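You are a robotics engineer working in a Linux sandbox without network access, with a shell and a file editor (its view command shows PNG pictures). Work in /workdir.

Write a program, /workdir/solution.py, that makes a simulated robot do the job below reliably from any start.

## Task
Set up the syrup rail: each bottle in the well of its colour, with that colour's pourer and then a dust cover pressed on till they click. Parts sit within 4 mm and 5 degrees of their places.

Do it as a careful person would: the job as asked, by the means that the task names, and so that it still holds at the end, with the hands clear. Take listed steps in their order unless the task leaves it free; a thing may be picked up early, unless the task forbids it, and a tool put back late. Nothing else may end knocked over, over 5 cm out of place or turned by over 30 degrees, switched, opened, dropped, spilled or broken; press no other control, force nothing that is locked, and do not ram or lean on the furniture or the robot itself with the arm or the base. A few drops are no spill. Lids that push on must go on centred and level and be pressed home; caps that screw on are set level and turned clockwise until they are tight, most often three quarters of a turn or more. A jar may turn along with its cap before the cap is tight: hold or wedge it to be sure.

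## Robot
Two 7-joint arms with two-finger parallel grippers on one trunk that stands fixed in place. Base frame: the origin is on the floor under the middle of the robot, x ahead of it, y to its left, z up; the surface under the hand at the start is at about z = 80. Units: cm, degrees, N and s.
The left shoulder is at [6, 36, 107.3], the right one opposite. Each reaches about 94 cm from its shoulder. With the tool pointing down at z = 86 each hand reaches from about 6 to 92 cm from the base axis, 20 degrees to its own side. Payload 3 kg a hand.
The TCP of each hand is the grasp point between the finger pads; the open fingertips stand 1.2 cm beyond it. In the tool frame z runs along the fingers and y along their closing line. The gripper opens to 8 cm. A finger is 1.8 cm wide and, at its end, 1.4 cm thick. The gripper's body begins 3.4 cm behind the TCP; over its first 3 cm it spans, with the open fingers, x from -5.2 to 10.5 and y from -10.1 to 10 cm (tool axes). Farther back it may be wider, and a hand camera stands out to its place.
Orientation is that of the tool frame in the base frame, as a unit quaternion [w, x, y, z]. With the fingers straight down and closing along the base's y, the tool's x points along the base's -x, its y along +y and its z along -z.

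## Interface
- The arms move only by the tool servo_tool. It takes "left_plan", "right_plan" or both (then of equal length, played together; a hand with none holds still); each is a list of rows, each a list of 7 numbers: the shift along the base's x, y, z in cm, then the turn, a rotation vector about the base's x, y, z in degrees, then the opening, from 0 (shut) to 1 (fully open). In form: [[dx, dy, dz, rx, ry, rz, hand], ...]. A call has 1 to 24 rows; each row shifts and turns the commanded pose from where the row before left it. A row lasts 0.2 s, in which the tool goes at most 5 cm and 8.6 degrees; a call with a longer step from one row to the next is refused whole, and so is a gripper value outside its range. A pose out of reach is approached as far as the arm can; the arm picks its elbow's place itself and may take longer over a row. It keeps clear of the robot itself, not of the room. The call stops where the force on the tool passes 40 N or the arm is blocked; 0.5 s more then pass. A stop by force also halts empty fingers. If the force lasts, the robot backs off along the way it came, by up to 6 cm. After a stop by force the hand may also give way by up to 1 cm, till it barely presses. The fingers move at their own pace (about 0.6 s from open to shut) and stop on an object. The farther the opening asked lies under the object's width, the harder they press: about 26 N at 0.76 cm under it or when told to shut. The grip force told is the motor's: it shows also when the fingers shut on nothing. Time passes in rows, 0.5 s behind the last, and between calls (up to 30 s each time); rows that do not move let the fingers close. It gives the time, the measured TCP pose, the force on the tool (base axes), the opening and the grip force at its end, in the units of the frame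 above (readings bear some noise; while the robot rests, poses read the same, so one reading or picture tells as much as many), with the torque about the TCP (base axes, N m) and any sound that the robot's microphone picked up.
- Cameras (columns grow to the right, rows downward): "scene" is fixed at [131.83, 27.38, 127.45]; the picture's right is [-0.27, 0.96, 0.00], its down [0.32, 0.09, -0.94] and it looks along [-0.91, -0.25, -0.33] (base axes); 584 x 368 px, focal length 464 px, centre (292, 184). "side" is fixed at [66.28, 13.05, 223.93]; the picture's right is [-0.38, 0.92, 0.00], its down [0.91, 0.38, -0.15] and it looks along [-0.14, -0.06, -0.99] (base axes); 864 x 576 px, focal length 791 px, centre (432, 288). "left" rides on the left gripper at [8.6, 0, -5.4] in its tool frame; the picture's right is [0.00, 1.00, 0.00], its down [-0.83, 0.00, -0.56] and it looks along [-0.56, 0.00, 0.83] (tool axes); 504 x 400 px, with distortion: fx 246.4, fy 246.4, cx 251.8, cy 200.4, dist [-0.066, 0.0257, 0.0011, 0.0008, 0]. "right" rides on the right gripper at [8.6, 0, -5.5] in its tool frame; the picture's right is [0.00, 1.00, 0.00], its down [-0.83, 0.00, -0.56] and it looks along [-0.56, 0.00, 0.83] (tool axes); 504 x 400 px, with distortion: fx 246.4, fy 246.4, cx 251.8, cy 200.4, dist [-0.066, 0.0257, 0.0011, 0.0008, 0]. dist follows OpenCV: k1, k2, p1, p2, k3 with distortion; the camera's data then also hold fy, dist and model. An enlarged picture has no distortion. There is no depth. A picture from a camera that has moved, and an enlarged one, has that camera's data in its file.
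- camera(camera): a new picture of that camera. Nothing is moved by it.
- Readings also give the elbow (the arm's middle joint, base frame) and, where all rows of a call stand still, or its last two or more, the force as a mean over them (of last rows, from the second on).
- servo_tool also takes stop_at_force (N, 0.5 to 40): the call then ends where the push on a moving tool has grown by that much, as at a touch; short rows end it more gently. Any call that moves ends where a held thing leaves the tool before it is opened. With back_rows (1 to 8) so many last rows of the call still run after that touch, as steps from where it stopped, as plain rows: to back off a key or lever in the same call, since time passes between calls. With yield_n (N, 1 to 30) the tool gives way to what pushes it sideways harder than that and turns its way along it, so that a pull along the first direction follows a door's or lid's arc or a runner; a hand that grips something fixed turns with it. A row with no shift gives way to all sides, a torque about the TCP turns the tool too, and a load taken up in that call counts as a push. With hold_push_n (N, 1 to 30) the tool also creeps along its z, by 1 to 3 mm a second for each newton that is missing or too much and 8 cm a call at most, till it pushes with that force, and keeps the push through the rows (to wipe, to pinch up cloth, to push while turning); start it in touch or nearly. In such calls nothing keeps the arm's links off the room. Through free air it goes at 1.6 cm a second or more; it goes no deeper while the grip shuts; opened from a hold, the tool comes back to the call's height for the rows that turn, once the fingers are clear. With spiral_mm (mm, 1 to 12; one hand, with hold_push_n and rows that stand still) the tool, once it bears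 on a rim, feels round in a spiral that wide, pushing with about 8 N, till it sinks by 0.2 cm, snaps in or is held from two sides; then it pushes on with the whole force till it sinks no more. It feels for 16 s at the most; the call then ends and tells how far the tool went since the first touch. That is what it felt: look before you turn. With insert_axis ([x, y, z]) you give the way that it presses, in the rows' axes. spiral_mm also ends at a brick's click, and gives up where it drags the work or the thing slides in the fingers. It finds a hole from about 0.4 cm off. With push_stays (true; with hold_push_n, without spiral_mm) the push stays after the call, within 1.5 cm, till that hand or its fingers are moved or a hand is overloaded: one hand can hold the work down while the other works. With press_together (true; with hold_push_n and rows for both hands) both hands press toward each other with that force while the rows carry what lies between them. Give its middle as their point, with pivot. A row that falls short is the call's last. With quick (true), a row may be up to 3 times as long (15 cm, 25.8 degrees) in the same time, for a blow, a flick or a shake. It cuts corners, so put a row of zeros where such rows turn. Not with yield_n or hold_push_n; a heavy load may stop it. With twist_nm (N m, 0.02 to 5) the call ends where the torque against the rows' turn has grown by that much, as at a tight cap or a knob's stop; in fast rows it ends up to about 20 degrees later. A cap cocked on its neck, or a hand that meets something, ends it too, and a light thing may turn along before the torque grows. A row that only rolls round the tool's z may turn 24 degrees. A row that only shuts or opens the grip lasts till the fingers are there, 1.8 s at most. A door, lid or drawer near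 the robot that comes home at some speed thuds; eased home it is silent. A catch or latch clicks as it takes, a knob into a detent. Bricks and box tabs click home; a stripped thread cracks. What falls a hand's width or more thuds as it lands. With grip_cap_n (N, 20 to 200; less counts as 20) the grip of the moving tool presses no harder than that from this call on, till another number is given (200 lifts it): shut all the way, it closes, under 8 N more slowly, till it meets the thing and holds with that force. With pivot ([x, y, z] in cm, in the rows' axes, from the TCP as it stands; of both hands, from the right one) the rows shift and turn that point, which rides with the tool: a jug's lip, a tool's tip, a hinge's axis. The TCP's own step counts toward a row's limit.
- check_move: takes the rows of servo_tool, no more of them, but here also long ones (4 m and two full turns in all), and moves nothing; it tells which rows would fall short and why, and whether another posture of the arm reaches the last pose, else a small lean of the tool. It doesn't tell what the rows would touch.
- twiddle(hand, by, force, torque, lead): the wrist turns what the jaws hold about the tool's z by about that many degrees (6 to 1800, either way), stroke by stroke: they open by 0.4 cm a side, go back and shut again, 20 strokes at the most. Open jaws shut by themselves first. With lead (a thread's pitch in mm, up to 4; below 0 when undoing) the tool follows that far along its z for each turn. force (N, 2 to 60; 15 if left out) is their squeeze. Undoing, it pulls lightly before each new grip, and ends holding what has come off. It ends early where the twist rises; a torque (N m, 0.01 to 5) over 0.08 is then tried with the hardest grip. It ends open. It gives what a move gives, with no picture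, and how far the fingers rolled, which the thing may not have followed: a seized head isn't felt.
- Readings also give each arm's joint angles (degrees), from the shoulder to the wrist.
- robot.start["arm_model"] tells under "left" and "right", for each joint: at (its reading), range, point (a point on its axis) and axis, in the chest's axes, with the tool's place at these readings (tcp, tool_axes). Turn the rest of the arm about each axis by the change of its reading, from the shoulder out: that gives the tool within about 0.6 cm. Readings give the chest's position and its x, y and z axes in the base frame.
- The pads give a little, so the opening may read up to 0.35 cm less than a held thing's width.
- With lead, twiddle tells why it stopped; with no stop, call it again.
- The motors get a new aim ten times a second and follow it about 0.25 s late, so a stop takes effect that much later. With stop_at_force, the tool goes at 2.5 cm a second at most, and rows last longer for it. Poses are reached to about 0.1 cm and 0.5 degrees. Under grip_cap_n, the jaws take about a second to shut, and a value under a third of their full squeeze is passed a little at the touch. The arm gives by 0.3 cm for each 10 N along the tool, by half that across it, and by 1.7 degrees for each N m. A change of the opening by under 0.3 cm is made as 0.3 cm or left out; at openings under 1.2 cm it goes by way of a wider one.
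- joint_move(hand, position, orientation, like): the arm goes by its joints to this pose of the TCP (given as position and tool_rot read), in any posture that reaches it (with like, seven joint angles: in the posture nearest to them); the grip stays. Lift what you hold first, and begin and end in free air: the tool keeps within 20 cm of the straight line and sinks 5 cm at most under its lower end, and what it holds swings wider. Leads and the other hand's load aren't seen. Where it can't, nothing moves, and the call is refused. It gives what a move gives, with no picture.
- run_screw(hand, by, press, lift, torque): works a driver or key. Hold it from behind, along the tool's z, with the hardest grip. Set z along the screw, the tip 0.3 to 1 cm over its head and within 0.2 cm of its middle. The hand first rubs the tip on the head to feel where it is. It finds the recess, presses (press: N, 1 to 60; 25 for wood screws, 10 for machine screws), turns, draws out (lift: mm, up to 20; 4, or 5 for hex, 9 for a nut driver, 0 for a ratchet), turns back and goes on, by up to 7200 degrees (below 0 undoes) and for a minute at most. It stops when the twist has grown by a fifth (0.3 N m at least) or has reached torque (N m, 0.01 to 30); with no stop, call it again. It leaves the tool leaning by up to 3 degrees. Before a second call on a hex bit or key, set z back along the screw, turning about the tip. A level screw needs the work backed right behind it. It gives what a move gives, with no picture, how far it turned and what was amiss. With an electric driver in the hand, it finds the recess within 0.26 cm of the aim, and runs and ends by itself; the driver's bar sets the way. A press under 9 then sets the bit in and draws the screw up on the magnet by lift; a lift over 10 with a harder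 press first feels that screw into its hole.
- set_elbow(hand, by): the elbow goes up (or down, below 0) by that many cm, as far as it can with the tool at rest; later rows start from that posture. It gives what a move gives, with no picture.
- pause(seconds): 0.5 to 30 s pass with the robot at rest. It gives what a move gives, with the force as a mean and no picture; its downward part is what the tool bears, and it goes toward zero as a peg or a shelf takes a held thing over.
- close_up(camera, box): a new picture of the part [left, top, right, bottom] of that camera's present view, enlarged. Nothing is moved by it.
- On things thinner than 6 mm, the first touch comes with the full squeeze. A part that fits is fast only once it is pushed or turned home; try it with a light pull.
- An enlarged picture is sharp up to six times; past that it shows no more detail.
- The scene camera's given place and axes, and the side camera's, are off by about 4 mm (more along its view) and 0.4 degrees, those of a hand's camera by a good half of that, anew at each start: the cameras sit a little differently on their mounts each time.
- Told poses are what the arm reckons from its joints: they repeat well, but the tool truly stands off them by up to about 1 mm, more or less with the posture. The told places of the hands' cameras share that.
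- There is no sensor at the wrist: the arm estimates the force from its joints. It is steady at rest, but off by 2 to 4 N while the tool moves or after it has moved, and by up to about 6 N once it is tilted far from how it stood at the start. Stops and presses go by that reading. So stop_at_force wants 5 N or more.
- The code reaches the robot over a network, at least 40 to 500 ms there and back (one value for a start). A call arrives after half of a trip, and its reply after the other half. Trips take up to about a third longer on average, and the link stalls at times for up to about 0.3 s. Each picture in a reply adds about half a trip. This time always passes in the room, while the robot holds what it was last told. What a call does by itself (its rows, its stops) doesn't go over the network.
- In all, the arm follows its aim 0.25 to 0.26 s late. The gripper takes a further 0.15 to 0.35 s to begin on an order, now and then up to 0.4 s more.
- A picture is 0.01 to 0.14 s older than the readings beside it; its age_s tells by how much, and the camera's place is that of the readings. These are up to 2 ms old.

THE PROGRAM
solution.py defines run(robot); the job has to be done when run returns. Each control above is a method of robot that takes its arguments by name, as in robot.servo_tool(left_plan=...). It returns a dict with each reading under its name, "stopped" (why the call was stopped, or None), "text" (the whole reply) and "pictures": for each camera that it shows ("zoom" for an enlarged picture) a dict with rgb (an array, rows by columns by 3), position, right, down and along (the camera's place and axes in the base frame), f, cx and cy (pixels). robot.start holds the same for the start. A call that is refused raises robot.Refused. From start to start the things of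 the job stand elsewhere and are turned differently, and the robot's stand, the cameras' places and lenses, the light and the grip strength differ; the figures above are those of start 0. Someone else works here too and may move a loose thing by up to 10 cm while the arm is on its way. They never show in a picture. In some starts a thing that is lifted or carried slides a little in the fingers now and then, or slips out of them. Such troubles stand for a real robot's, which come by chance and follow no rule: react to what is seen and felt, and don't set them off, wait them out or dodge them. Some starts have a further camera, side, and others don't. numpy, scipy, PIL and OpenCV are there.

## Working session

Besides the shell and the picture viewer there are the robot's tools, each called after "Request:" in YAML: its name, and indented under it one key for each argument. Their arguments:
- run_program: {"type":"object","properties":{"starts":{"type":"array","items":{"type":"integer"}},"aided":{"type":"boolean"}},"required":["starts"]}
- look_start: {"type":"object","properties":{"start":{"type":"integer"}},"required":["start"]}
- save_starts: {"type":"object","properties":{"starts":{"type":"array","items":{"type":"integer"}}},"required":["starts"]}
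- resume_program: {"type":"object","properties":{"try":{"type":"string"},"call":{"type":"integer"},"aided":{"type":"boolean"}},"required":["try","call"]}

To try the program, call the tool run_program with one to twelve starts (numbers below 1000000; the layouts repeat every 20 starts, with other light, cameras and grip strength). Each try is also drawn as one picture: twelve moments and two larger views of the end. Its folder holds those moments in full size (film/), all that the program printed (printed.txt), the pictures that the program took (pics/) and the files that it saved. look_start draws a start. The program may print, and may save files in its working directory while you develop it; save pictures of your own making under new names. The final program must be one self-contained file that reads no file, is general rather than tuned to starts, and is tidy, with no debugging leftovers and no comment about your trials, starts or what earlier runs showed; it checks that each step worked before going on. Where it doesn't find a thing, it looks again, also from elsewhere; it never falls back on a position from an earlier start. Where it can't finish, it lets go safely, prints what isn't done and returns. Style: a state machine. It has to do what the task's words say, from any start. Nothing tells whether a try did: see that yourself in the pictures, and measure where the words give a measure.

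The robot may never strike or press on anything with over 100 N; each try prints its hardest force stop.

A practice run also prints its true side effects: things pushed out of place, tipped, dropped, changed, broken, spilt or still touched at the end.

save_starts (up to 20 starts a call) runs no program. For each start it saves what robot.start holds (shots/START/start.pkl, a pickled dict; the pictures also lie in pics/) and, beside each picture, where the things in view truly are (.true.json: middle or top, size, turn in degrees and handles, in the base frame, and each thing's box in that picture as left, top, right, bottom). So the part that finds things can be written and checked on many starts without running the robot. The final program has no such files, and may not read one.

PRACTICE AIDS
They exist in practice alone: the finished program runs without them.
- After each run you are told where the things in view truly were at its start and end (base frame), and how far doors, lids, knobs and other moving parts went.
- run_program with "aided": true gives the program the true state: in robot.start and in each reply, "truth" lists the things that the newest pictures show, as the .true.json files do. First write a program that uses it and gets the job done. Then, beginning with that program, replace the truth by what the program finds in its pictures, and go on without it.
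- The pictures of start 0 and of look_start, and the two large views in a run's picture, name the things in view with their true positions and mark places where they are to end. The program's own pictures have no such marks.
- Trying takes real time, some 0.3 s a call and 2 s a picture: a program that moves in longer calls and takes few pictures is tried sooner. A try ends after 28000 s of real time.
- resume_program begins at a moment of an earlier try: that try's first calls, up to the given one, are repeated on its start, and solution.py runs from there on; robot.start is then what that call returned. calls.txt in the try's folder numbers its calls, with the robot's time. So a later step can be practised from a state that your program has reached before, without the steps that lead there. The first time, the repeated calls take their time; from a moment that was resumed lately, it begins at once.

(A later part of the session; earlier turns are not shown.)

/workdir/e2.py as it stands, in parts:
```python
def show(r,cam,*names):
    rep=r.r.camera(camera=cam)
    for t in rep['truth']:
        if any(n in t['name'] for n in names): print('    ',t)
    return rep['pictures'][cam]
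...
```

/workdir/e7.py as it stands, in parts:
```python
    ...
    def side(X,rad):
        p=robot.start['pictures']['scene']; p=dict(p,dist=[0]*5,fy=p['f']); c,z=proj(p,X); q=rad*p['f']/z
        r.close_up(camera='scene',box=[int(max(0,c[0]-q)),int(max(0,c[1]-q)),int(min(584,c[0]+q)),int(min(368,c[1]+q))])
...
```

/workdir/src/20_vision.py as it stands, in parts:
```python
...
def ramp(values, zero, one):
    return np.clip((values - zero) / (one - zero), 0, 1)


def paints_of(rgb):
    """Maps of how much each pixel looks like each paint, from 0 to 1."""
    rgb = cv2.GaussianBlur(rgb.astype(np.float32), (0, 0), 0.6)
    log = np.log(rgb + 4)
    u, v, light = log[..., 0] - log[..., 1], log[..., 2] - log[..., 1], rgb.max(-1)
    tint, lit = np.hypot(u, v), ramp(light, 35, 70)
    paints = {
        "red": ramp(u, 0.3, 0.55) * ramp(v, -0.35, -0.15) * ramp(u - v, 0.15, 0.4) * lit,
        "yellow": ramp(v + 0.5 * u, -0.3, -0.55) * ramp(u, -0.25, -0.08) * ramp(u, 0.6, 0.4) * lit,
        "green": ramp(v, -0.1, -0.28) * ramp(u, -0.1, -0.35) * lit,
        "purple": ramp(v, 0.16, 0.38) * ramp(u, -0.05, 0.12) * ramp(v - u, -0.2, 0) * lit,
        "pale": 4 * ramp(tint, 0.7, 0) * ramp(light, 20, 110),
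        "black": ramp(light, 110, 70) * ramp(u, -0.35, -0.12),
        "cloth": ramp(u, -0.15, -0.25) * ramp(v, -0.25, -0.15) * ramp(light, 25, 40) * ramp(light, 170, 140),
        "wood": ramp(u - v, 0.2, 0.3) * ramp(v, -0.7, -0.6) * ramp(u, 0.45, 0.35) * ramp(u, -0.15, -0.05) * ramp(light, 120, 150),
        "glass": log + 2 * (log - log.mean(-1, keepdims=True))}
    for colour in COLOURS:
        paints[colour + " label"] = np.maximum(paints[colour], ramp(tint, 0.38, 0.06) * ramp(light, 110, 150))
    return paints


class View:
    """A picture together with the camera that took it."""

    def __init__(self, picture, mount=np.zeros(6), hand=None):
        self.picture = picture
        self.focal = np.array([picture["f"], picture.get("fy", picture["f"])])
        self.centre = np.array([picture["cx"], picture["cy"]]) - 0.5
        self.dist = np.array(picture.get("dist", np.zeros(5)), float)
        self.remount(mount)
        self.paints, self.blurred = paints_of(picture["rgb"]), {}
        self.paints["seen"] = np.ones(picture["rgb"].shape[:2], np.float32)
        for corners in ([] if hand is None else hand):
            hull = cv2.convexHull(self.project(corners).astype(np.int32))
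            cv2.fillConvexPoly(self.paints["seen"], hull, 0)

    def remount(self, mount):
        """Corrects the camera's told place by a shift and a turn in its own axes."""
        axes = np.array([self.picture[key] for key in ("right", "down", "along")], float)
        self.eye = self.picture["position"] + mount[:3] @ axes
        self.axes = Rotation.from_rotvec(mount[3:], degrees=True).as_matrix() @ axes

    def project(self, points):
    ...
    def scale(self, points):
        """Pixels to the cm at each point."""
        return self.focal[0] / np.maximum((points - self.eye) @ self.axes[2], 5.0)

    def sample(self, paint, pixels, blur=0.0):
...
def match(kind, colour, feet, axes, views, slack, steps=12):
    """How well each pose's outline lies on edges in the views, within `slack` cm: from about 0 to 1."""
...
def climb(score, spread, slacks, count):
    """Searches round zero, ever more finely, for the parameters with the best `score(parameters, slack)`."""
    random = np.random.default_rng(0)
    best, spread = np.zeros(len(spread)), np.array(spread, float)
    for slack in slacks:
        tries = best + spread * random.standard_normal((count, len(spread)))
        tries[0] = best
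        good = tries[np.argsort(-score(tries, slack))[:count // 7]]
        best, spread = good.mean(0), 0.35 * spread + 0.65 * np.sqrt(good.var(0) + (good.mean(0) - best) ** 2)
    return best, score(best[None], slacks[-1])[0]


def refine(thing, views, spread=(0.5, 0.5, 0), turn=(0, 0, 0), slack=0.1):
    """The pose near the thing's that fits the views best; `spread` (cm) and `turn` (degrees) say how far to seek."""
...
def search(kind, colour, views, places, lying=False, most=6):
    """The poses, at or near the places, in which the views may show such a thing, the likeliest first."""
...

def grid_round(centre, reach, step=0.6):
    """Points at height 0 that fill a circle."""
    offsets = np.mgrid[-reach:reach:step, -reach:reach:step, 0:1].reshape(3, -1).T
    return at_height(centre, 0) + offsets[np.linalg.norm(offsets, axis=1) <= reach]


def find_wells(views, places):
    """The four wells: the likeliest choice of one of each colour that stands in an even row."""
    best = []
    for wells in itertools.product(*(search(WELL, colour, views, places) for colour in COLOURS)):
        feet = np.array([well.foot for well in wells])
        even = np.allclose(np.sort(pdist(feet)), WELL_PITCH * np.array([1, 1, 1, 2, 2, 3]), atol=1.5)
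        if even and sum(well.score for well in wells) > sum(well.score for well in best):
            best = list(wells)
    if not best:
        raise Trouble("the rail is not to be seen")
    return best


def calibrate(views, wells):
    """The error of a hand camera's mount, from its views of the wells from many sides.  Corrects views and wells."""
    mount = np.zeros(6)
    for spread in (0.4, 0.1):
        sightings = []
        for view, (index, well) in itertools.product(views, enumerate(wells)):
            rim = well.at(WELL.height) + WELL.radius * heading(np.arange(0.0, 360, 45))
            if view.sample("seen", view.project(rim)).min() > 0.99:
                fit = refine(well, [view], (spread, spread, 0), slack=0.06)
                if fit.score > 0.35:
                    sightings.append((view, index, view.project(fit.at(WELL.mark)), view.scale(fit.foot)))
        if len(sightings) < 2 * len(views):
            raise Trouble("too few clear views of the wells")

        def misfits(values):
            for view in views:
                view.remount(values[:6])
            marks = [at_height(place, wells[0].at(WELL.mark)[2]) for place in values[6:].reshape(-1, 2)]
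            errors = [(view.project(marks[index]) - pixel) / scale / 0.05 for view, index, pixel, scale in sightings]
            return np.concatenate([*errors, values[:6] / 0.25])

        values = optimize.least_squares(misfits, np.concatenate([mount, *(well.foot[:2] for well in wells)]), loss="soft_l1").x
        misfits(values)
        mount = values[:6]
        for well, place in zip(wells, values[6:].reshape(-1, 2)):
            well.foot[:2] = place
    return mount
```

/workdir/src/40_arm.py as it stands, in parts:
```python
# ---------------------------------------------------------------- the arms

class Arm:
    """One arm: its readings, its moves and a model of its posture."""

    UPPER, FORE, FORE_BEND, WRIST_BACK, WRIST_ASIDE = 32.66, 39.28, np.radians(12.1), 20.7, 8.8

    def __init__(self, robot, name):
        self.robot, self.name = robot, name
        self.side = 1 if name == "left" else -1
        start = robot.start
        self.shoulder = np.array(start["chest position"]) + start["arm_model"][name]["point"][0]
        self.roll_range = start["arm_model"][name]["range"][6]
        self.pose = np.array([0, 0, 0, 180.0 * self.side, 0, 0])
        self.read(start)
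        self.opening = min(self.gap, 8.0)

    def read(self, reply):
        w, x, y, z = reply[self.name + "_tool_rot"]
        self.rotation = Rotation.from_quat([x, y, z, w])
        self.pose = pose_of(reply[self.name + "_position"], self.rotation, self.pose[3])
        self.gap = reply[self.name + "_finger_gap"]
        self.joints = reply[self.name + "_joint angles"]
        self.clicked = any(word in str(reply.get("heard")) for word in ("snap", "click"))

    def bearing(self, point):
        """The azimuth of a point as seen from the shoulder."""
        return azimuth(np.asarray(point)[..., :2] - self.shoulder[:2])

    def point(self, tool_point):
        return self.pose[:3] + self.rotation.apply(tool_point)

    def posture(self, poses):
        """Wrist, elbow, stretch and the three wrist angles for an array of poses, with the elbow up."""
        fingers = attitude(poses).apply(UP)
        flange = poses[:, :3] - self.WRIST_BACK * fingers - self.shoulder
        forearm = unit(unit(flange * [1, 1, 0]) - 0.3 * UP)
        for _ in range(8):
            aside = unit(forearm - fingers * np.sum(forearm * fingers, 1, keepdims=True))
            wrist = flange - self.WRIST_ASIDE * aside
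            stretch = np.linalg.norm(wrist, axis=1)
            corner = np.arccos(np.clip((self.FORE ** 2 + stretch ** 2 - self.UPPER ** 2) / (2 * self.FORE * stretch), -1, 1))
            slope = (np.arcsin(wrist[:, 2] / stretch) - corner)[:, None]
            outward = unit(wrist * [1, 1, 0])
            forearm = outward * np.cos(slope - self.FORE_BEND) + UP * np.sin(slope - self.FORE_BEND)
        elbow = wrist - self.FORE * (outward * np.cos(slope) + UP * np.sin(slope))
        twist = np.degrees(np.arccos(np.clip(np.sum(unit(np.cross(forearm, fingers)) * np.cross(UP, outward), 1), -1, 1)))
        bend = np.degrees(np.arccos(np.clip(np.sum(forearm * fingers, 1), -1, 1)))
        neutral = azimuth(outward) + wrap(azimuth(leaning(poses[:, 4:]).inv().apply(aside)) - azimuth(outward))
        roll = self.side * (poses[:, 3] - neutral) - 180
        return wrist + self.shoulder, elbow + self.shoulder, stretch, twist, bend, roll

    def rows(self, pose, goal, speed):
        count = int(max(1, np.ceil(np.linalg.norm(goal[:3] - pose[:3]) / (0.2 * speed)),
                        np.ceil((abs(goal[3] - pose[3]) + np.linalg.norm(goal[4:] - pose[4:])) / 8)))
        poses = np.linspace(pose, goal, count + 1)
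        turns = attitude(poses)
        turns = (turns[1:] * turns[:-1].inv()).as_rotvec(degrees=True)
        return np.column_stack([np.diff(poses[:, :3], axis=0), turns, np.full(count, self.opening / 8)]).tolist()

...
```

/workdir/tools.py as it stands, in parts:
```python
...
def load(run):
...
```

```bash
cd /workdir && cat > src/00_head.py <<'EOF'
"""Sets up the syrup rail: bottles into their wells, then pourers, then dust covers.

Units are cm, degrees and N in the robot's base frame.  A hand pose is the vector
(x, y, z, yaw, lean_x, lean_y): the fingers point down with the camera towards the
azimuth `yaw`, and are then leaned by the given angles towards +x and +y.
"""
import itertools
from collections import Counter
from dataclasses import dataclass, field, replace
from enum import Enum

import cv2
import numpy as np
from scipy import ndimage, optimize, sparse
from scipy.spatial.distance import cdist, pdist
from scipy.spatial.transform import Rotation

UP = np.array([0.0, 0.0, 1.0])
TABLE = 80.0
BOARD = 0.9                         # the thickness of the boards that parts are laid out on


class Trouble(Exception):
    """A step did not go as planned."""


class Dropped(Trouble):
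    """The held part left the fingers."""


# ---------------------------------------------------------------- geometry

def unit(v):
    v = np.asarray(v, float)
    return v / np.maximum(np.linalg.norm(v, axis=-1, keepdims=True), 1e-9)


def heading(degrees):
    a = np.radians(degrees)
    return np.stack([np.cos(a), np.sin(a), np.zeros_like(a)], -1)


def azimuth(v):
    v = np.asarray(v, float)
    return np.degrees(np.arctan2(v[..., 1], v[..., 0]))


def wrap(degrees):
    return (degrees + 180.0) % 360.0 - 180.0


def apart(a, b):
    """Distance between points as seen from above."""
    return np.linalg.norm(np.asarray(a)[..., :2] - np.asarray(b)[..., :2], axis=-1)


def at_height(point, z):
    return np.array([point[0], point[1], z], float)


def excess(values, limit):
    return np.maximum(values - limit, 0)


def combinations(*choices):
    """One flat array for each list of choices, which together run through all their combinations."""
    return [grid.ravel() for grid in np.meshgrid(*choices, indexing="ij")]


def grid_round(centre, reach, step=0.6):
    """Points at height 0 that fill a circle."""
    offsets = np.mgrid[-reach:reach:step, -reach:reach:step, 0:1].reshape(3, -1).T
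    return at_height(centre, 0) + offsets[np.linalg.norm(offsets, axis=1) <= reach]


def leaning(lean):
    return Rotation.from_rotvec(np.stack([lean[..., 1], -lean[..., 0], 0 * lean[..., 0]], -1), degrees=True)


def attitude(pose):
    """The tool's rotation in a hand pose (or in an array of them)."""
    yaw = Rotation.from_rotvec(pose[..., 3:4] * UP, degrees=True)
    return leaning(pose[..., 4:6]) * yaw * Rotation.from_rotvec([np.pi, 0, 0])


def pose_of(position, rotation):
    fingers = rotation.apply(UP)
    lean = unit(fingers[:2]) * np.degrees(np.arccos(np.clip(-fingers[2], -1, 1)))
    return np.array([*position, azimuth((leaning(lean).inv() * rotation).apply([1, 0, 0])), *lean])


def pitched(tool_point, points, yaws, pitches):
    """Hand poses that bring a point of the tool's frame to `points`, with the fingers leaning to the camera's side."""
    poses = np.zeros((len(yaws), 6))
    poses[:, 3], poses[:, 4:] = yaws, np.reshape(pitches, (-1, 1)) * heading(yaws)[:, :2]
    poses[:, :3] = points - attitude(poses).apply(tool_point)
    return poses


def shifted(pose, shift):
    return pose + np.array([*shift, 0, 0, 0])


def no_lower(pose, z):
    return shifted(pose, excess(z, pose[2]) * UP)


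EOF
cat > src/10_things.py <<'EOF'
# ---------------------------------------------------------------- the things

COLOURS = ("red", "yellow", "green", "purple")
WELL_PITCH = 8.0
PAD = np.array([0.0, 0.0, 0.25])    # the middle of the finger pads in the tool's frame


@dataclass(frozen=True)
class Piece:
    """A convex stretch of a round thing: (radius, height) corners, its paint and its say in a fit."""
    corners: tuple
    paint: str                      # {} stands for the thing's colour, "glass" for any change of colour
    weight: float = 1.0
    ends: tuple = (True, True)      # whether its lower and its upper end face show in that paint


def ring(radius, height, paint, weight=1.0):
    return Piece(((radius, height - 0.05), (radius, height)), paint, weight)


@dataclass(frozen=True)
class Kind:
    """The shape of a round thing, with heights taken from its foot, and how it is handled."""
    name: str
    height: float
    radius: float
    paint: str                      # what catches the eye first
    pieces: tuple                   # its outline; the first piece is what it is known by
    top: tuple                      # its outline from straight above
    balls: tuple                    # (height, radius) of balls that fill it
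    stands: tuple                   # the heights over the table at which its foot may be found
    seat: float = 0.0               # the height of its foot, when home, over the floor of the well
    entry: float = 0.0              # how far it goes in or on
    grip: tuple = ()                # the height at which it is taken, and the width there
    lying_grip: tuple = ()
    opening: float = 0.0            # how much wider than that the fingers open
    most_pitch: float = 0.0
    clicks: bool = True

    @property
    def mark(self):
        """The height of the middle of its first piece."""
        return (self.pieces[0].corners[0][1] + self.pieces[0].corners[-1][1]) / 2


CUP = Piece(((2.97, 0), (2.97, 3.8)), "{}")
COLLAR = Piece(((1.35, 2.2), (1.35, 3.5)), "{}")
SHELL = Piece(((1.71, 0), (1.71, 7.3), (1.5, 7.85), (1.0, 8.1)), "pale")

WELL = Kind("well", 3.8, 2.97, "{}", pieces=(CUP,), top=(CUP,), balls=((1.2, 3.6),), stands=(0.8,))
BOTTLE = Kind("bottle", 17.5, 2.5, "{}",
              pieces=(Piece(((2.5, 5.2), (2.5, 10.3)), "{} label", 1.0, (False, False)),
                      Piece(((2.47, 0.1), (2.47, 11.4), (2.2, 12.5), (1.26, 14.3)), "glass"),
                      Piece(((1.26, 14.3), (1.26, 17.5)), "glass", 0.3)),
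              top=(ring(2.45, 11.4, "glass"), ring(0.93, 17.5, "glass", 0.5), ring(0.84, 16.5, "glass", 0.5)),
              balls=((2.5, 2.6), (5, 2.6), (7.5, 2.6), (10, 2.6), (12, 2.3), (14.5, 1.4), (16, 1.65)),
              stands=(0.0, BOARD), seat=0.0, entry=3.8, grip=(14.7, 3.05), lying_grip=(8.0, 5.0), opening=2.4,
              most_pitch=20, clicks=False)
POURER = Kind("pourer", 7.9, 1.35, "{}",
              pieces=(COLLAR, Piece(((0.85, 0), (1.0, 2.2)), "black", 0.5, (True, False)),
                      Piece(((0.41, 3.5), (0.41, 5.6)), "glass", 0.3, (False, False))),
              top=(COLLAR,), balls=((1, 1.05), (2.6, 1.45), (4.5, 0.5), (5.5, 0.6), (6.8, 1.25)),
              stands=(0.0, 1.3), seat=15.3, entry=2.2, grip=(4.95, 0.8), lying_grip=(4.8, 0.8), opening=2.4, most_pitch=40)
COVER = Kind("cover", 8.1, 1.7, "pale", pieces=(SHELL,), top=(SHELL,), balls=((1.5, 1.8), (3.2, 1.8), (4.9, 1.8), (6.4, 1.8)),
             stands=(0.0, BOARD), seat=15.9, entry=2.9, grip=(5.6, 3.4), lying_grip=(5.6, 3.4), opening=1.3, most_pitch=40)
STACK = (WELL, BOTTLE, POURER, COVER)


@dataclass(eq=False)
class Thing:
    kind: Kind
    colour: str
    foot: np.ndarray                # the middle of its lower end
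    axis: np.ndarray = field(default_factory=UP.copy)
    score: float = 0.0              # how well it fits the pictures
    bend: float = None              # the azimuth towards which a pourer's spout is bent

    def __str__(self):
        return " ".join(filter(None, (self.colour, self.kind.name)))

    def at(self, height):
        return self.foot + height * self.axis

    @property
    def mark(self):
        return self.at(self.kind.mark)

    @property
    def upright(self):
        return self.axis[2] > 0.9

    @property
    def grip(self):
        return self.kind.grip if self.upright else self.kind.lying_grip

    @property
    def balls(self):
        return np.array([[*self.at(height), radius] for height, radius in self.kind.balls])

    def overlaps(self, other):
        mine, theirs = self.balls, other.balls
        return np.any(cdist(mine[:, :3], theirs[:, :3]) < 0.7 * (mine[:, 3:] + theirs[:, 3]))


def balls_of(things):
    return np.concatenate([np.zeros((0, 4))] + [thing.balls for thing in things])


def hand_boxes(gap):
    """The hand as boxes in the tool's frame, rows of (low corner, high corner); the first four are the fingers."""
    y = gap / 2
    return np.array([
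        [[-0.9, y, -0.7], [0.9, y + 1.4, 1.2]], [[-0.9, -y - 1.4, -0.7], [0.9, -y, 1.2]],
        [[-1.1, y + 0.4, -3.45], [1.1, y + 2.7, -0.7]], [[-1.1, -y - 2.7, -3.45], [1.1, -y - 0.4, -0.7]],
        [[-2.1, -10.1, -5.0], [2.1, 10.1, -3.45]], [[-3.2, -10.3, -10.5], [3.2, 10.3, -5.0]],
        [[-5.2, -1.5, -8.2], [-2.1, 1.5, -4.5]], [[2.1, -1.6, -8.2], [10.6, 1.6, -4.6]],
        [[-5.2, -5.2, -27.0], [5.2, 5.2, -10.5]]])


def corners_of(boxes):
    picks = np.array(list(itertools.product((0, 1), repeat=3)))
    return boxes[:, picks, np.arange(3)]


def box_clearance(poses, boxes, balls):
    """For each hand pose, the least distance between boxes that ride on the tool and balls."""
    local = (balls[:, :3] - poses[:, None, :3]) @ attitude(poses).as_matrix()
    least = np.full(len(poses), 99.0)
    for low, high in boxes:
        outside = np.linalg.norm(local - np.clip(local, low, high), axis=-1)
        least = np.minimum(least, np.min(outside - balls[:, 3], 1, initial=99.0))
    return least


EOF
python - <<'EOF'
s=open('/workdir/src/20_vision.py').read()
a=s.index('def grid_round('); b=s.index('def find_wells')
s=s[:a]+'''def from_above(thing, view, reach):
    """The upright thing as a view from above shows it, within `reach` of where it is thought to be."""
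    seen = replace(thing, kind=replace(thing.kind, pieces=thing.kind.top))
    feet = grid_round(thing.foot, reach, 0.2) + thing.foot[2] * UP
    seen.foot = feet[np.argmax(match(seen.kind, seen.colour, feet, np.tile(UP, (len(feet), 1)), [view], 0.2, 8))]
    return replace(refine(seen, [view], (0.15, 0.15, 0.3), slack=0.05), kind=thing.kind)


def bend_of(pourer, view):
    """The azimuth of a pourer's bent spout, which hides part of its collar from above."""
    ways = heading(np.arange(0.0, 360, 10))
    return azimuth(-view.sample(pourer.colour, view.project(pourer.at(3.5) + 0.95 * ways), 1) @ ways)


def label_colour(bottle, views):
    """The colour that shows most on a bottle's label."""
    turns, heights = combinations(np.arange(0.0, 360, 15), (5.6, 7.0, 8.5, 9.9))
    normals = Rotation.align_vectors(bottle.axis, UP)[0].apply(heading(turns))
    points = bottle.foot + heights[:, None] * bottle.axis + BOTTLE.radius * normals
    votes = Counter()
    for view, colour in itertools.product(views, COLOURS):
        facing = excess(np.sum(unit(view.eye - points) * normals, 1), 0.1)
        votes[colour] += facing @ view.sample(colour, view.project(points))
    return max(votes, key=votes.get)


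'''+s[b:]
s=s.replace('''    def remount(self, mount):''','''    def hide(self, balls):
        """Leaves what the balls cover out of account."""
        for (column, row), radius in zip(self.project(balls[:, :3]), 1.15 * balls[:, 3] * self.scale(balls[:, :3])):
            cv2.circle(self.paints["seen"], (int(column), int(row)), int(radius) + 1, 0, -1)

    def remount(self, mount):''')
s=s.replace('def __init__(self, picture, mount=np.zeros(6), hand=None):','def __init__(self, picture, mount=np.zeros(6), fingers=()):')
s=s.replace('for corners in ([] if hand is None else hand):','for corners in fingers:')
s=s.replace('''        "wood": ramp(u - v, 0.2, 0.3) * ramp(v, -0.7, -0.6) * ramp(u, 0.45, 0.35) * ramp(u, -0.15, -0.05) * ramp(light, 120, 150),
''','')
s=s.replace('''    if not best:
        raise Trouble("the rail is not to be seen")
    return best''','    return best')
s=s.replace('stands in an even row."""','stands in an even row, or none."""')
s=s.replace('fit.at(WELL.mark)','fit.mark').replace('wells[0].at(WELL.mark)[2]','wells[0].mark[2]')
s+='\n\n'
open('/workdir/src/20_vision.py','w').write(s)
EOF
cat > src/30_ground.py <<'EOF'
# ---------------------------------------------------------------- the table

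class Ground:
    """A map of how far each spot of the table is from the edge of the bare cloth."""

    STEP = 1.5

    def __init__(self, views):
        grid = np.mgrid[20:100:self.STEP, -80:80:self.STEP, TABLE:TABLE + 1]
        self.spots = grid.reshape(3, -1).T
        cloth = np.max([view.sample("cloth", view.project(self.spots), 2) for view in views], 0) > 0.7
        cloth = ndimage.binary_opening(cloth.reshape(grid.shape[1:3]))
        self.room = self.STEP * ndimage.distance_transform_edt(cloth).ravel()
        self.links = sparse.coo_array(cdist(self.spots, self.spots) < 2.3 * self.STEP)

    def distance_to(self, balls):
        return np.min(cdist(self.spots[:, :2], balls[:, :2]) - balls[:, 3], 1, initial=99.0)

    def free_spots(self, near, balls, most=10):
        """Spots with bare cloth all round them, near a point and spread out."""
        room = np.minimum(self.room, self.distance_to(balls))
        cost, spots = apart(self.spots, near) + 6 * excess(9, room) + 999 * (room < 3.5), []
        while len(spots) < most and cost.min() < 999:
            spots.append(self.spots[np.argmin(cost)])
            cost[apart(self.spots, spots[-1]) < 5] = 999
        return np.array(spots).reshape(-1, 3)

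    def route(self, start, goal, tall, radius):
        """Points every few cm from start to goal, round the `tall` balls and over bare cloth as far as may be."""
        toll = 1 + 6 * np.exp(-(self.room / 4) ** 2) + 10 * excess(radius + 3.5, self.distance_to(tall))
        rows, columns = self.links.row, self.links.col
        costs = apart(self.spots[rows], self.spots[columns]) * (toll[rows] + toll[columns])
        first, last = (np.argmin(apart(self.spots, end)) for end in (start, goal))
        onward = sparse.csgraph.dijkstra(sparse.csr_array((costs, (rows, columns))), indices=last, return_predecessors=True)[1]
        line, here = [start[:2]], first
        while here != last and onward[here] != last:
            here = onward[here]
            line.append(self.spots[here, :2])
        line = np.array(line + [goal[:2]])
        line[1:-1] = (line[:-2] + 2 * line[1:-1] + line[2:]) / 4
        along = np.r_[0, np.cumsum(apart(line[1:], line[:-1]))]
        steps = np.linspace(0, along[-1], int(along[-1] / 3.5) + 2)
        return np.column_stack([np.interp(steps, along, line[:, 0]), np.interp(steps, along, line[:, 1]), 0 * steps])


EOF
sed -i 's/self.links = sparse.coo_array(cdist(self.spots, self.spots) < 2.3 \* self.STEP)/self.links = KDTree(self.spots).query_pairs(2.3 * self.STEP, output_type="ndarray").T/; s/rows, columns = self.links.row, self.links.col/rows, columns = self.links/' src/30_ground.py
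python - <<'EOF'
s=open('/workdir/src/30_ground.py').read()
s=s.replace('''        onward = sparse.csgraph.dijkstra(sparse.csr_array((costs, (rows, columns))), indices=last, return_predecessors=True)[1]
''','''        graph = sparse.csr_matrix((costs, (rows, columns)), (len(toll), len(toll)))
        onward = sparse.csgraph.dijkstra(graph, directed=False, indices=last, return_predecessors=True)[1]
''')
open('/workdir/src/30_ground.py','w').write(s)
s=open('/workdir/src/00_head.py').read().replace('from scipy.spatial.distance','from scipy.spatial import KDTree\nfrom scipy.spatial.distance'); open('/workdir/src/00_head.py','w').write(s)
s=open('/workdir/src/40_arm.py').read()
post=s[s.index('    def posture('):s.index('    def rows(')]
open('/workdir/src/40_arm.py','w').write('''# ---------------------------------------------------------------- the arms

YAWS = np.arange(-340.0, 341, 10)
NEVER = 1000.0                      # the cost of a pose that won't do


class Arm:
    """One arm with its camera: its readings, a model of its posture, and its moves."""

    UPPER, FORE, FORE_BEND, WRIST_BACK, WRIST_ASIDE, WRIST_RADIUS = 32.66, 39.28, np.radians(12.1), 20.7, 8.8, 7.0

    def __init__(self, robot, name):
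        self.robot, self.name = robot, name
        self.side = 1 if name == "left" else -1
        start = robot.start
        self.shoulder = np.array(start["chest position"]) + start["arm_model"][name]["point"][0]
        self.roll_range = start["arm_model"][name]["range"][6]
        self.home = np.array([*(self.shoulder + [26, 18 * self.side, 11]), 90 * self.side, 0, 0])
        self.read(start)
        self.opening = min(self.gap, 8.0)
        self.clicked = False
        self.load = None            # the held part, in the tool's frame
        self.mount = np.zeros(6)    # the error of the camera's told place
        picture = start["pictures"][name]
        self.eye = self.rotation.inv().apply(picture["position"] - self.pose[:3])
        self.camera_pitch = np.degrees(np.arccos(self.rotation.apply(UP) @ picture["along"]))

    def read(self, reply):
        w, x, y, z = reply[self.name + "_tool_rot"]
        self.rotation = Rotation.from_quat([x, y, z, w])
        self.gap = reply[self.name + "_finger_gap"]
        self.joints = np.array(reply[self.name + "_joint angles"])
        self.pose = pose_of(reply[self.name + "_position"], self.rotation)
        self.pose[3] += 360 * self.side * round((self.joints[6] - self.posture(self.pose[None])[-1][0]) / 360)

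    def take(self, part):
        self.load = replace(part, foot=self.rotation.inv().apply(part.foot - self.pose[:3]),
                            axis=self.rotation.inv().apply(part.axis))

    def held(self, pose=None):
        """The held part as it stands now, or in another hand pose."""
        pose = self.pose if pose is None else pose
        return replace(self.load, foot=pose[:3] + attitude(pose).apply(self.load.foot), axis=attitude(pose).apply(self.load.axis))

    # ---- what poses cost

'''+post+'''    def strain(self, poses):
        """How awkward each pose is for the arm."""
        _, _, stretch, twist, bend, roll = self.posture(poses)
        spare = np.minimum(roll - self.roll_range[0], self.roll_range[1] - roll)
        cost = ((excess(stretch, 63) / 3) ** 2 + (excess(32, stretch) / 4) ** 2 + (excess(28, bend) / 8) ** 2
                + (twist / 60) ** 2 + (excess(40, spare) / 20) ** 2)
        return cost + NEVER * ((stretch > 70.5) | (spare < 12) | (twist > 125) | (bend > 150))

    def clearance(self, poses, balls, gap=None):
        """The least distance of hand, wrist and load from the balls and from the table, in each pose."""
        boxes, turns = hand_boxes(self.opening if gap is None else max(gap, self.gap)), attitude(poses).as_matrix()
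        least = box_clearance(poses, boxes, balls)
        least = np.minimum(least, poses[:, 2] - TABLE + np.min(turns[:, 2] @ corners_of(boxes[4:]).reshape(-1, 3).T, 1))
        riders = [(self.posture(poses)[0], self.WRIST_RADIUS)]
        riders += [(poses[:, :3] + turns @ ball[:3], ball[3]) for ball in (self.load.balls if self.load else ())]
        for centres, radius in riders:
            others = np.min(cdist(centres, balls[:, :3]) - balls[:, 3], 1, initial=99.0)
            least = np.minimum(least, np.minimum(others, centres[:, 2] - TABLE - BOARD) - radius)
        return least

    def viewpoint(self, point, distance, slants, balls, pitches=np.arange(0.0, 46, 5), aims=(-26, -4), shun=None):
        """The easiest pose for a look at a point, along a line that slants from the upright by one of `slants`.

        `aims` says how far below the middle of the picture the point may be; yaws near `shun` are avoided."""
        yaws, pitches, slants = combinations(YAWS, pitches, slants)
        aim = pitches + slants - self.camera_pitch
        yaws, pitches, slants, aim = (values[(aim >= aims[0]) & (aim <= aims[1])] for values in (yaws, pitches, slants, aim))
        sight = np.cos(np.radians(slants))[:, None] * UP + np.sin(np.radians(slants))[:, None] * heading(yaws)
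        poses = pitched(self.eye, point + distance * sight, yaws, pitches)
        offsets = balls[:, :3] - point
        along = sight @ offsets.T
        beside = np.sqrt(excess(np.sum(offsets ** 2, 1), along ** 2)) - balls[:, 3]
        hidden = np.any((along > 3) & (beside < 2) & (np.hypot(*offsets[:, :2].T) > 2), 1)
        cost = (self.strain(poses) + crowding(self.clearance(poses, balls) - 1) + ((aim - np.mean(aims)) / 20) ** 2 + 5 * hidden
                + abs(yaws - self.pose[3]) / 150 + apart(poses, self.pose) / 50)
        if shun is not None:
            cost += 10 * (abs(wrap(yaws - shun)) < 35)
        if cost.min() >= NEVER:
            raise Trouble("the %s camera cannot get a view" % self.name)
        return poses[np.argmin(cost)]

    # ---- moving

    def rows(self, pose, goal, speed):
        count = int(max(1, np.ceil(np.linalg.norm(goal[:3] - pose[:3]) / (0.2 * speed)),
                        np.ceil((abs(goal[3] - pose[3]) + np.linalg.norm(goal[4:] - pose[4:])) / 8)))
        poses = np.linspace(pose, goal, count + 1)
        turns = attitude(poses)
        turns = (turns[1:] * turns[:-1].inv()).as_rotvec(degrees=True)
        return np.column_stack([np.diff(poses[:, :3], axis=0), turns, np.full(count, self.opening / 8)]).tolist()

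    def move(self, *goals, speed=20.0, force=None, rest=0):
        """Goes through the poses at `speed` (cm/s).  Returns whether a touch of `force` ended the move."""
        rows, poses = [], [self.pose, *goals]
        for pose, goal in zip(poses, goals):
            rows += self.rows(pose, goal, speed)
        rows += [[0, 0, 0, 0, 0, 0, self.opening / 8]] * rest
        for first in range(0, len(rows), 24):
            if self.servo(rows[first:first + 24], **({"stop_at_force": force} if force else {})):
                if force:
                    return True
                raise Trouble("the %s hand met something" % self.name)
        return False

    def servo(self, rows, **options):
        reply = self.robot.servo_tool(**{self.name + "_plan": rows}, **options)
        self.read(reply)
        self.clicked |= any(word in str(reply.get("heard")) for word in ("snap", "click"))
        if self.load and (self.gap < 0.4 or "left the tool" in (reply["stopped"] or "")):
            part, self.load = self.load, None
            raise Dropped("the %s slipped out of the %s hand" % (part, self.name))
        if any("out of reach" in key for key in reply):
            raise Trouble("the %s arm fell short" % self.name)
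        return bool(reply["stopped"])

    def set_opening(self, opening):
        self.opening = min(opening, 8.0)
        self.move(rest=4)

    def travel(self, goal, balls, lowest=0.0):
        """Goes to a pose by the lowest clear way: up if need be, across, and down."""
        for z in max(min(self.pose[2], goal[2]), lowest) + np.arange(0.0, 40):
            out, back = no_lower(self.pose, z), no_lower(goal, z)
            if self.clearance(np.linspace(out, back, 40), balls, self.opening).min() > 1.5:
                break
        else:
            raise Trouble("the %s hand has no clear way" % self.name)
        if out[2] > self.pose[2]:
            self.move(out)
        self.move(back, rest=1)
        if back[2] > goal[2]:
            self.move(goal, rest=1)

    def go_home(self, balls):
        if np.linalg.norm(self.pose - self.home) > 2:
            self.travel(self.home, balls, TABLE + 25)

    # ---- looking

    def view(self, picture):
        fingers = corners_of(hand_boxes(self.gap)[:4] + [[-0.15], [0.15]])
        return View(picture, self.mount, self.pose[:3] + fingers @ self.rotation.as_matrix().T)

    def look(self):
        return self.view(self.robot.camera(camera=self.name)["pictures"][self.name])

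    def look_closely(self, wide, thing, margin):
        """An enlarged view of the part of a wide view that shows a thing and `margin` cm round it."""
        balls = thing.balls
        pixels, radii = wide.project(balls[:, :3]), ((balls[:, 3] + margin) * wide.scale(balls[:, :3]))[:, None]
        size = np.array(wide.picture["rgb"].shape[1::-1])
        low, high = np.clip((pixels - radii).min(0), 0, size - 40), np.clip((pixels + radii).max(0), 40, size)
        return self.view(self.robot.close_up(camera=self.name, box=[int(value) for value in (*low, *high)])["pictures"]["zoom"])


''')
EOF
cat > src/50_plan.py <<'EOF'
# ---------------------------------------------------------------- planning

@dataclass
class Plan:
    """How an arm takes a part and stands it up elsewhere."""
    cost: float
    arm: Arm
    pitch: float                    # the hand's pitch when the held part is upright
    grip: float                     # the height of the pads over the part's foot
    pick: np.ndarray
    place: np.ndarray

    def holding(self, feet, yaws):
        return pitched(PAD, feet + self.grip * UP, yaws, self.pitch)


def crowding(clearance):
    return 2 * excess(2, clearance) ** 2 + NEVER * (clearance < 0.1)


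def grasps(part):
    """The ways to take a part: hand poses, their cost, and the hand's pitch when the part is upright."""
    point = part.at(part.grip[0])
    if part.upright:
        askew = 0 if part.bend is None else 2 * np.sin(np.radians(YAWS - part.bend)) ** 2
        for pitch in np.arange(0.0, part.kind.most_pitch + 1, 5):
            yield pitched(PAD, point, YAWS, pitch), askew + 2 * (pitch / part.kind.most_pitch) ** 2, pitch
        return
    point[2] = max(point[2], TABLE + 1.55)
    slope = np.degrees(np.arcsin(part.axis[2]))
    for way, lean in itertools.product((1, -1), np.arange(0.0, 51, 5)):
        yaws = azimuth(way * part.axis) + np.array([-360, 0, 360])
        yield pitched(PAD, point, yaws, -way * lean), 0, way * (90 - lean - slope)


def end_costs(arm, poses, balls, gap):
    """What each pose costs as the lower end of a way down."""
    cost = np.maximum(arm.strain(poses), arm.strain(shifted(poses, 8 * UP)))
    possible = cost < NEVER
    if possible.any():
        cost[possible] += crowding(arm.clearance(poses[possible], balls, gap))
    return cost


def best_plan(arms, part, feet, near_pick, near_place):
    """The cheapest plan that brings the part's foot to one of `feet`, the earlier ones preferred, or None."""
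    best, gap = None, part.grip[1] + part.kind.opening
    ranks, yaws = combinations(np.arange(len(feet)), YAWS)
    for arm, (picks, pick_costs, pitch) in itertools.product(arms if len(feet) else (), grasps(part)):
        plan = Plan(0.0, arm, pitch, part.grip[0], None, None)
        pick_costs = pick_costs + end_costs(arm, picks, near_pick, gap)
        pick_costs += NEVER * (box_clearance(picks, hand_boxes(gap)[4:], part.balls) < 0)
        if pick_costs.min() >= NEVER:
            continue
        places = plan.holding(feet[ranks], yaws)
        place_costs = end_costs(arm, places, near_place, gap) + 0.3 * ranks
        i, j = combinations(np.argsort(pick_costs)[:10], np.argsort(place_costs)[:10])
        between = [arm.strain(shifted(picks[i] + part_way * (places[j] - picks[i]), 8 * UP)) for part_way in (0.25, 0.5, 0.75)]
        costs = pick_costs[i] + place_costs[j] + np.max(between, 0) + abs(picks[i, 3] - places[j, 3]) / 90
        k = np.argmin(costs)
        if costs[k] < (best.cost if best else NEVER):
            best = replace(plan, cost=costs[k], pick=picks[i[k]], place=places[j[k]])
    return best


EOF
cat > src/60_job.py <<'EOF'
# ---------------------------------------------------------------- the job

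class State(Enum):
    SURVEY = "survey"
    CALIBRATE = "calibrate"
    TAKE_STOCK = "take_stock"
    CHOOSE = "choose"
    LOCATE = "locate"
    PICK = "pick"
    CARRY = "carry"
    AIM = "aim"
    INSERT = "insert"
    PRESS = "press"
    RELEASE = "release"
    PUT_DOWN = "put_down"
    TRACE = "trace"
    RECOVER = "recover"
    INSPECT = "inspect"
    FINISH = "finish"
    END = "end"


class Job:
    """The state machine.  Each state is a method that returns the next state, or raises Trouble."""

    MOST_TRIES = 10                 # for one part
    MOST_TROUBLES = 40

    def __init__(self, robot):
        self.robot = robot
        self.arms = [Arm(robot, name) for name in ("left", "right")]
        self.arm = self.arms[0]
        self.stacks = {}            # for each colour: its well and the parts that are home in it
        self.loose = []             # the other parts, as last seen
        self.rack = np.zeros((0, 4))
        self.mistaken = []          # what looked like a part from afar, but not from near by
        self.views, self.ground = {}, None
        self.calibrated = set()
        self.colour = self.part = self.plan = None
        self.to_seat = False        # whether the plan leads to the part's seat, or only to a free spot
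        self.tries, self.surveys, self.troubles = Counter(), 0, 0

    def run(self):
        state = State.SURVEY
        while state is not State.END:
            try:
                state = getattr(self, state.value)()
            except (Trouble, self.robot.Refused) as trouble:
                print("Trouble in state %s: %s" % (state.name, trouble))
                self.troubles += 1
                if self.troubles > self.MOST_TROUBLES:
                    state = State.END if state is State.FINISH else State.FINISH
                else:
                    state = State.TRACE if isinstance(trouble, Dropped) else State.RECOVER
        self.report()

    def report(self):
        undone = ["%s of the %s well" % (kind.name, colour) for colour in COLOURS
                  for kind in STACK[max(len(self.stacks.get(colour, ())), 1):]]
        print("Not done: " + ", ".join(undone) if undone else "The syrup rail is set up.")

    # ---- what is where

    @property
    def stack(self):
        return self.stacks[self.colour]

    @property
    def wells(self):
        return [stack[0] for stack in self.stacks.values()]

    def balls(self, *leaving_out):
        things = itertools.chain(self.loose, *self.stacks.values())
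        return np.concatenate([self.rack, balls_of(thing for thing in things if thing not in leaving_out)])

    def seated(self, kind):
        """A part of this kind as it would stand on the present stack."""
        foot = at_height(self.stack[-1].foot, self.stack[0].foot[2] + kind.seat)
        return Thing(kind, None if kind is COVER else self.colour, foot)

    def reachable(self):
        """Places on the table that an arm can get at."""
        places = grid_round(np.zeros(3), 100)
        distances = np.min([apart(places, arm.shoulder) for arm in self.arms], 0)
        return places[(distances < 82) & (places[:, 0] > 30) & (abs(places[:, 1]) < 70)]

    def use(self, arm):
        """Makes room for one arm."""
        for other in self.arms:
            if other is not arm:
                other.go_home(self.balls())
        self.arm = arm

    def look_at(self, thing, slants, distance=22.0, margin=2.5, **options):
        """Moves the camera to look at a thing.  Returns a wide view and a close one."""
        self.arm.travel(self.arm.viewpoint(thing.mark, distance, slants, self.balls(), **options), self.balls())
        wide = self.arm.look()
        return wide, self.arm.look_closely(wide, thing, margin)

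    def plan_for(self, part, arms):
        """Plans the part's way to its seat, or failing that, to a free spot from which it can be taken anew."""
        self.plan = None
        if part.upright:
            self.plan = best_plan(arms, part, self.seated(part.kind).foot[None], self.balls(part), self.balls(part, *self.stack))
        self.to_seat = self.plan is not None
        if not self.to_seat:
            near = self.stack[0].foot if part.upright else part.foot
            self.plan = best_plan(arms, part, self.ground.free_spots(near, self.balls(part)), self.balls(part), self.balls(part))
        if not self.plan:
            raise Trouble("no hand can get at the %s" % part)

    # ---- the states: getting to know the table

    def survey(self):
        """Looks the table over from above, each time from other places, and finds the rail."""
        shift = min(self.surveys, 1) * 7 * heading(137.0 * self.surveys)
        self.surveys += 1
        for arm in sorted(self.arms, key=lambda arm: arm is not self.arm):
            self.use(arm)
            self.views[arm] = []
            for ahead, aside in ((46, 10), (58, -6), (60, -26), (44, -18)):
                point = at_height(arm.shoulder + [ahead, aside * arm.side, 0], TABLE) + shift
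                arm.travel(arm.viewpoint(point, 42, (-10, 0), self.balls()), self.balls(), TABLE + 28)
                self.views[arm].append(arm.look())
        wells = find_wells(sum(self.views.values(), []), self.reachable())
        for well in wells:
            stack = self.stacks.setdefault(well.colour, [well])
            if apart(well.foot, stack[0].foot) > 1:
                for thing in stack:
                    thing.foot[:2] = well.foot[:2]
        if not self.stacks:
            raise Trouble("the rail is not to be seen")
        return State.CALIBRATE

    def calibrate(self):
        """Finds the error of each camera's mount by turning the hand above the wells."""
        for arm in sorted(set(self.arms) - self.calibrated, key=lambda arm: arm is not self.arm):
            self.use(arm)
            near, second, *_ = sorted(self.wells, key=lambda well: apart(well.foot, arm.shoulder))
            outward = at_height(second.foot - arm.shoulder, 0)
            point = arm.shoulder + unit(outward) * min(np.linalg.norm(outward), 68)
            across = wrap(2 * azimuth(second.foot - near.foot) + 180) / 2
            views = []
            for turn, height in ((0, 32), (0, 20), (90, 20), (180, 20), (180, 30)):
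                yaw = across + arm.side * turn
                arm.travel(np.array([*at_height(point, TABLE + height), yaw, 0, 0]), self.balls(), TABLE + 20)
                views.append(arm.look())
            arm.mount = calibrate(views, self.wells)
            arm.move(no_lower(arm.pose, TABLE + 30))
            for view in self.views[arm]:
                view.remount(arm.mount)
            self.calibrated.add(arm)
        return State.TAKE_STOCK

    def take_stock(self):
        """Finds the parts that are not home yet in the survey's views."""
        views, placed = sum(self.views.values(), []), sum(self.stacks.values(), [])
        self.ground = Ground(views)
        for view in views:
            view.hide(balls_of(thing for thing in placed if thing.kind is not WELL))
        places = self.reachable()
        places = places[cdist(places[:, :2], [well.foot[:2] for well in self.wells]).min(1) > WELL.radius + 1]
        wanted = Counter((kind, None if kind is COVER else colour) for colour, stack in self.stacks.items()
                         for kind in STACK[len(stack):])
        found = []
        for (kind, colour), lying in itertools.product(wanted, (False, True)):
            found += search(kind, colour, views, places, lying, 4 + 3 * wanted[kind, colour])
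        self.loose = []
        for thing in sorted(found, key=lambda thing: -thing.score * (1 if thing.upright else 0.75)):
            if (wanted[thing.kind, thing.colour] and not any(thing.overlaps(other) for other in placed + self.loose)
                    and not any(thing.kind is other.kind and apart(thing.mark, other.mark) < 2 for other in self.mistaken)
                    and (thing.kind is not BOTTLE or label_colour(thing, views) == thing.colour)):
                wanted[thing.kind, thing.colour] -= 1
                self.loose.append(thing)
        racked = np.array([thing.foot for thing in self.loose if thing.kind is POURER and thing.upright])
        if len(racked) == len(COLOURS) and pdist(racked).max() < 20:
            ends = np.unravel_index(np.argmax(cdist(racked, racked)), (len(racked),) * 2)
            self.rack = np.array([[*at_height(racked[ends[0]] + part_way * (racked[ends[1]] - racked[ends[0]]), TABLE + 1.3), 2.2]
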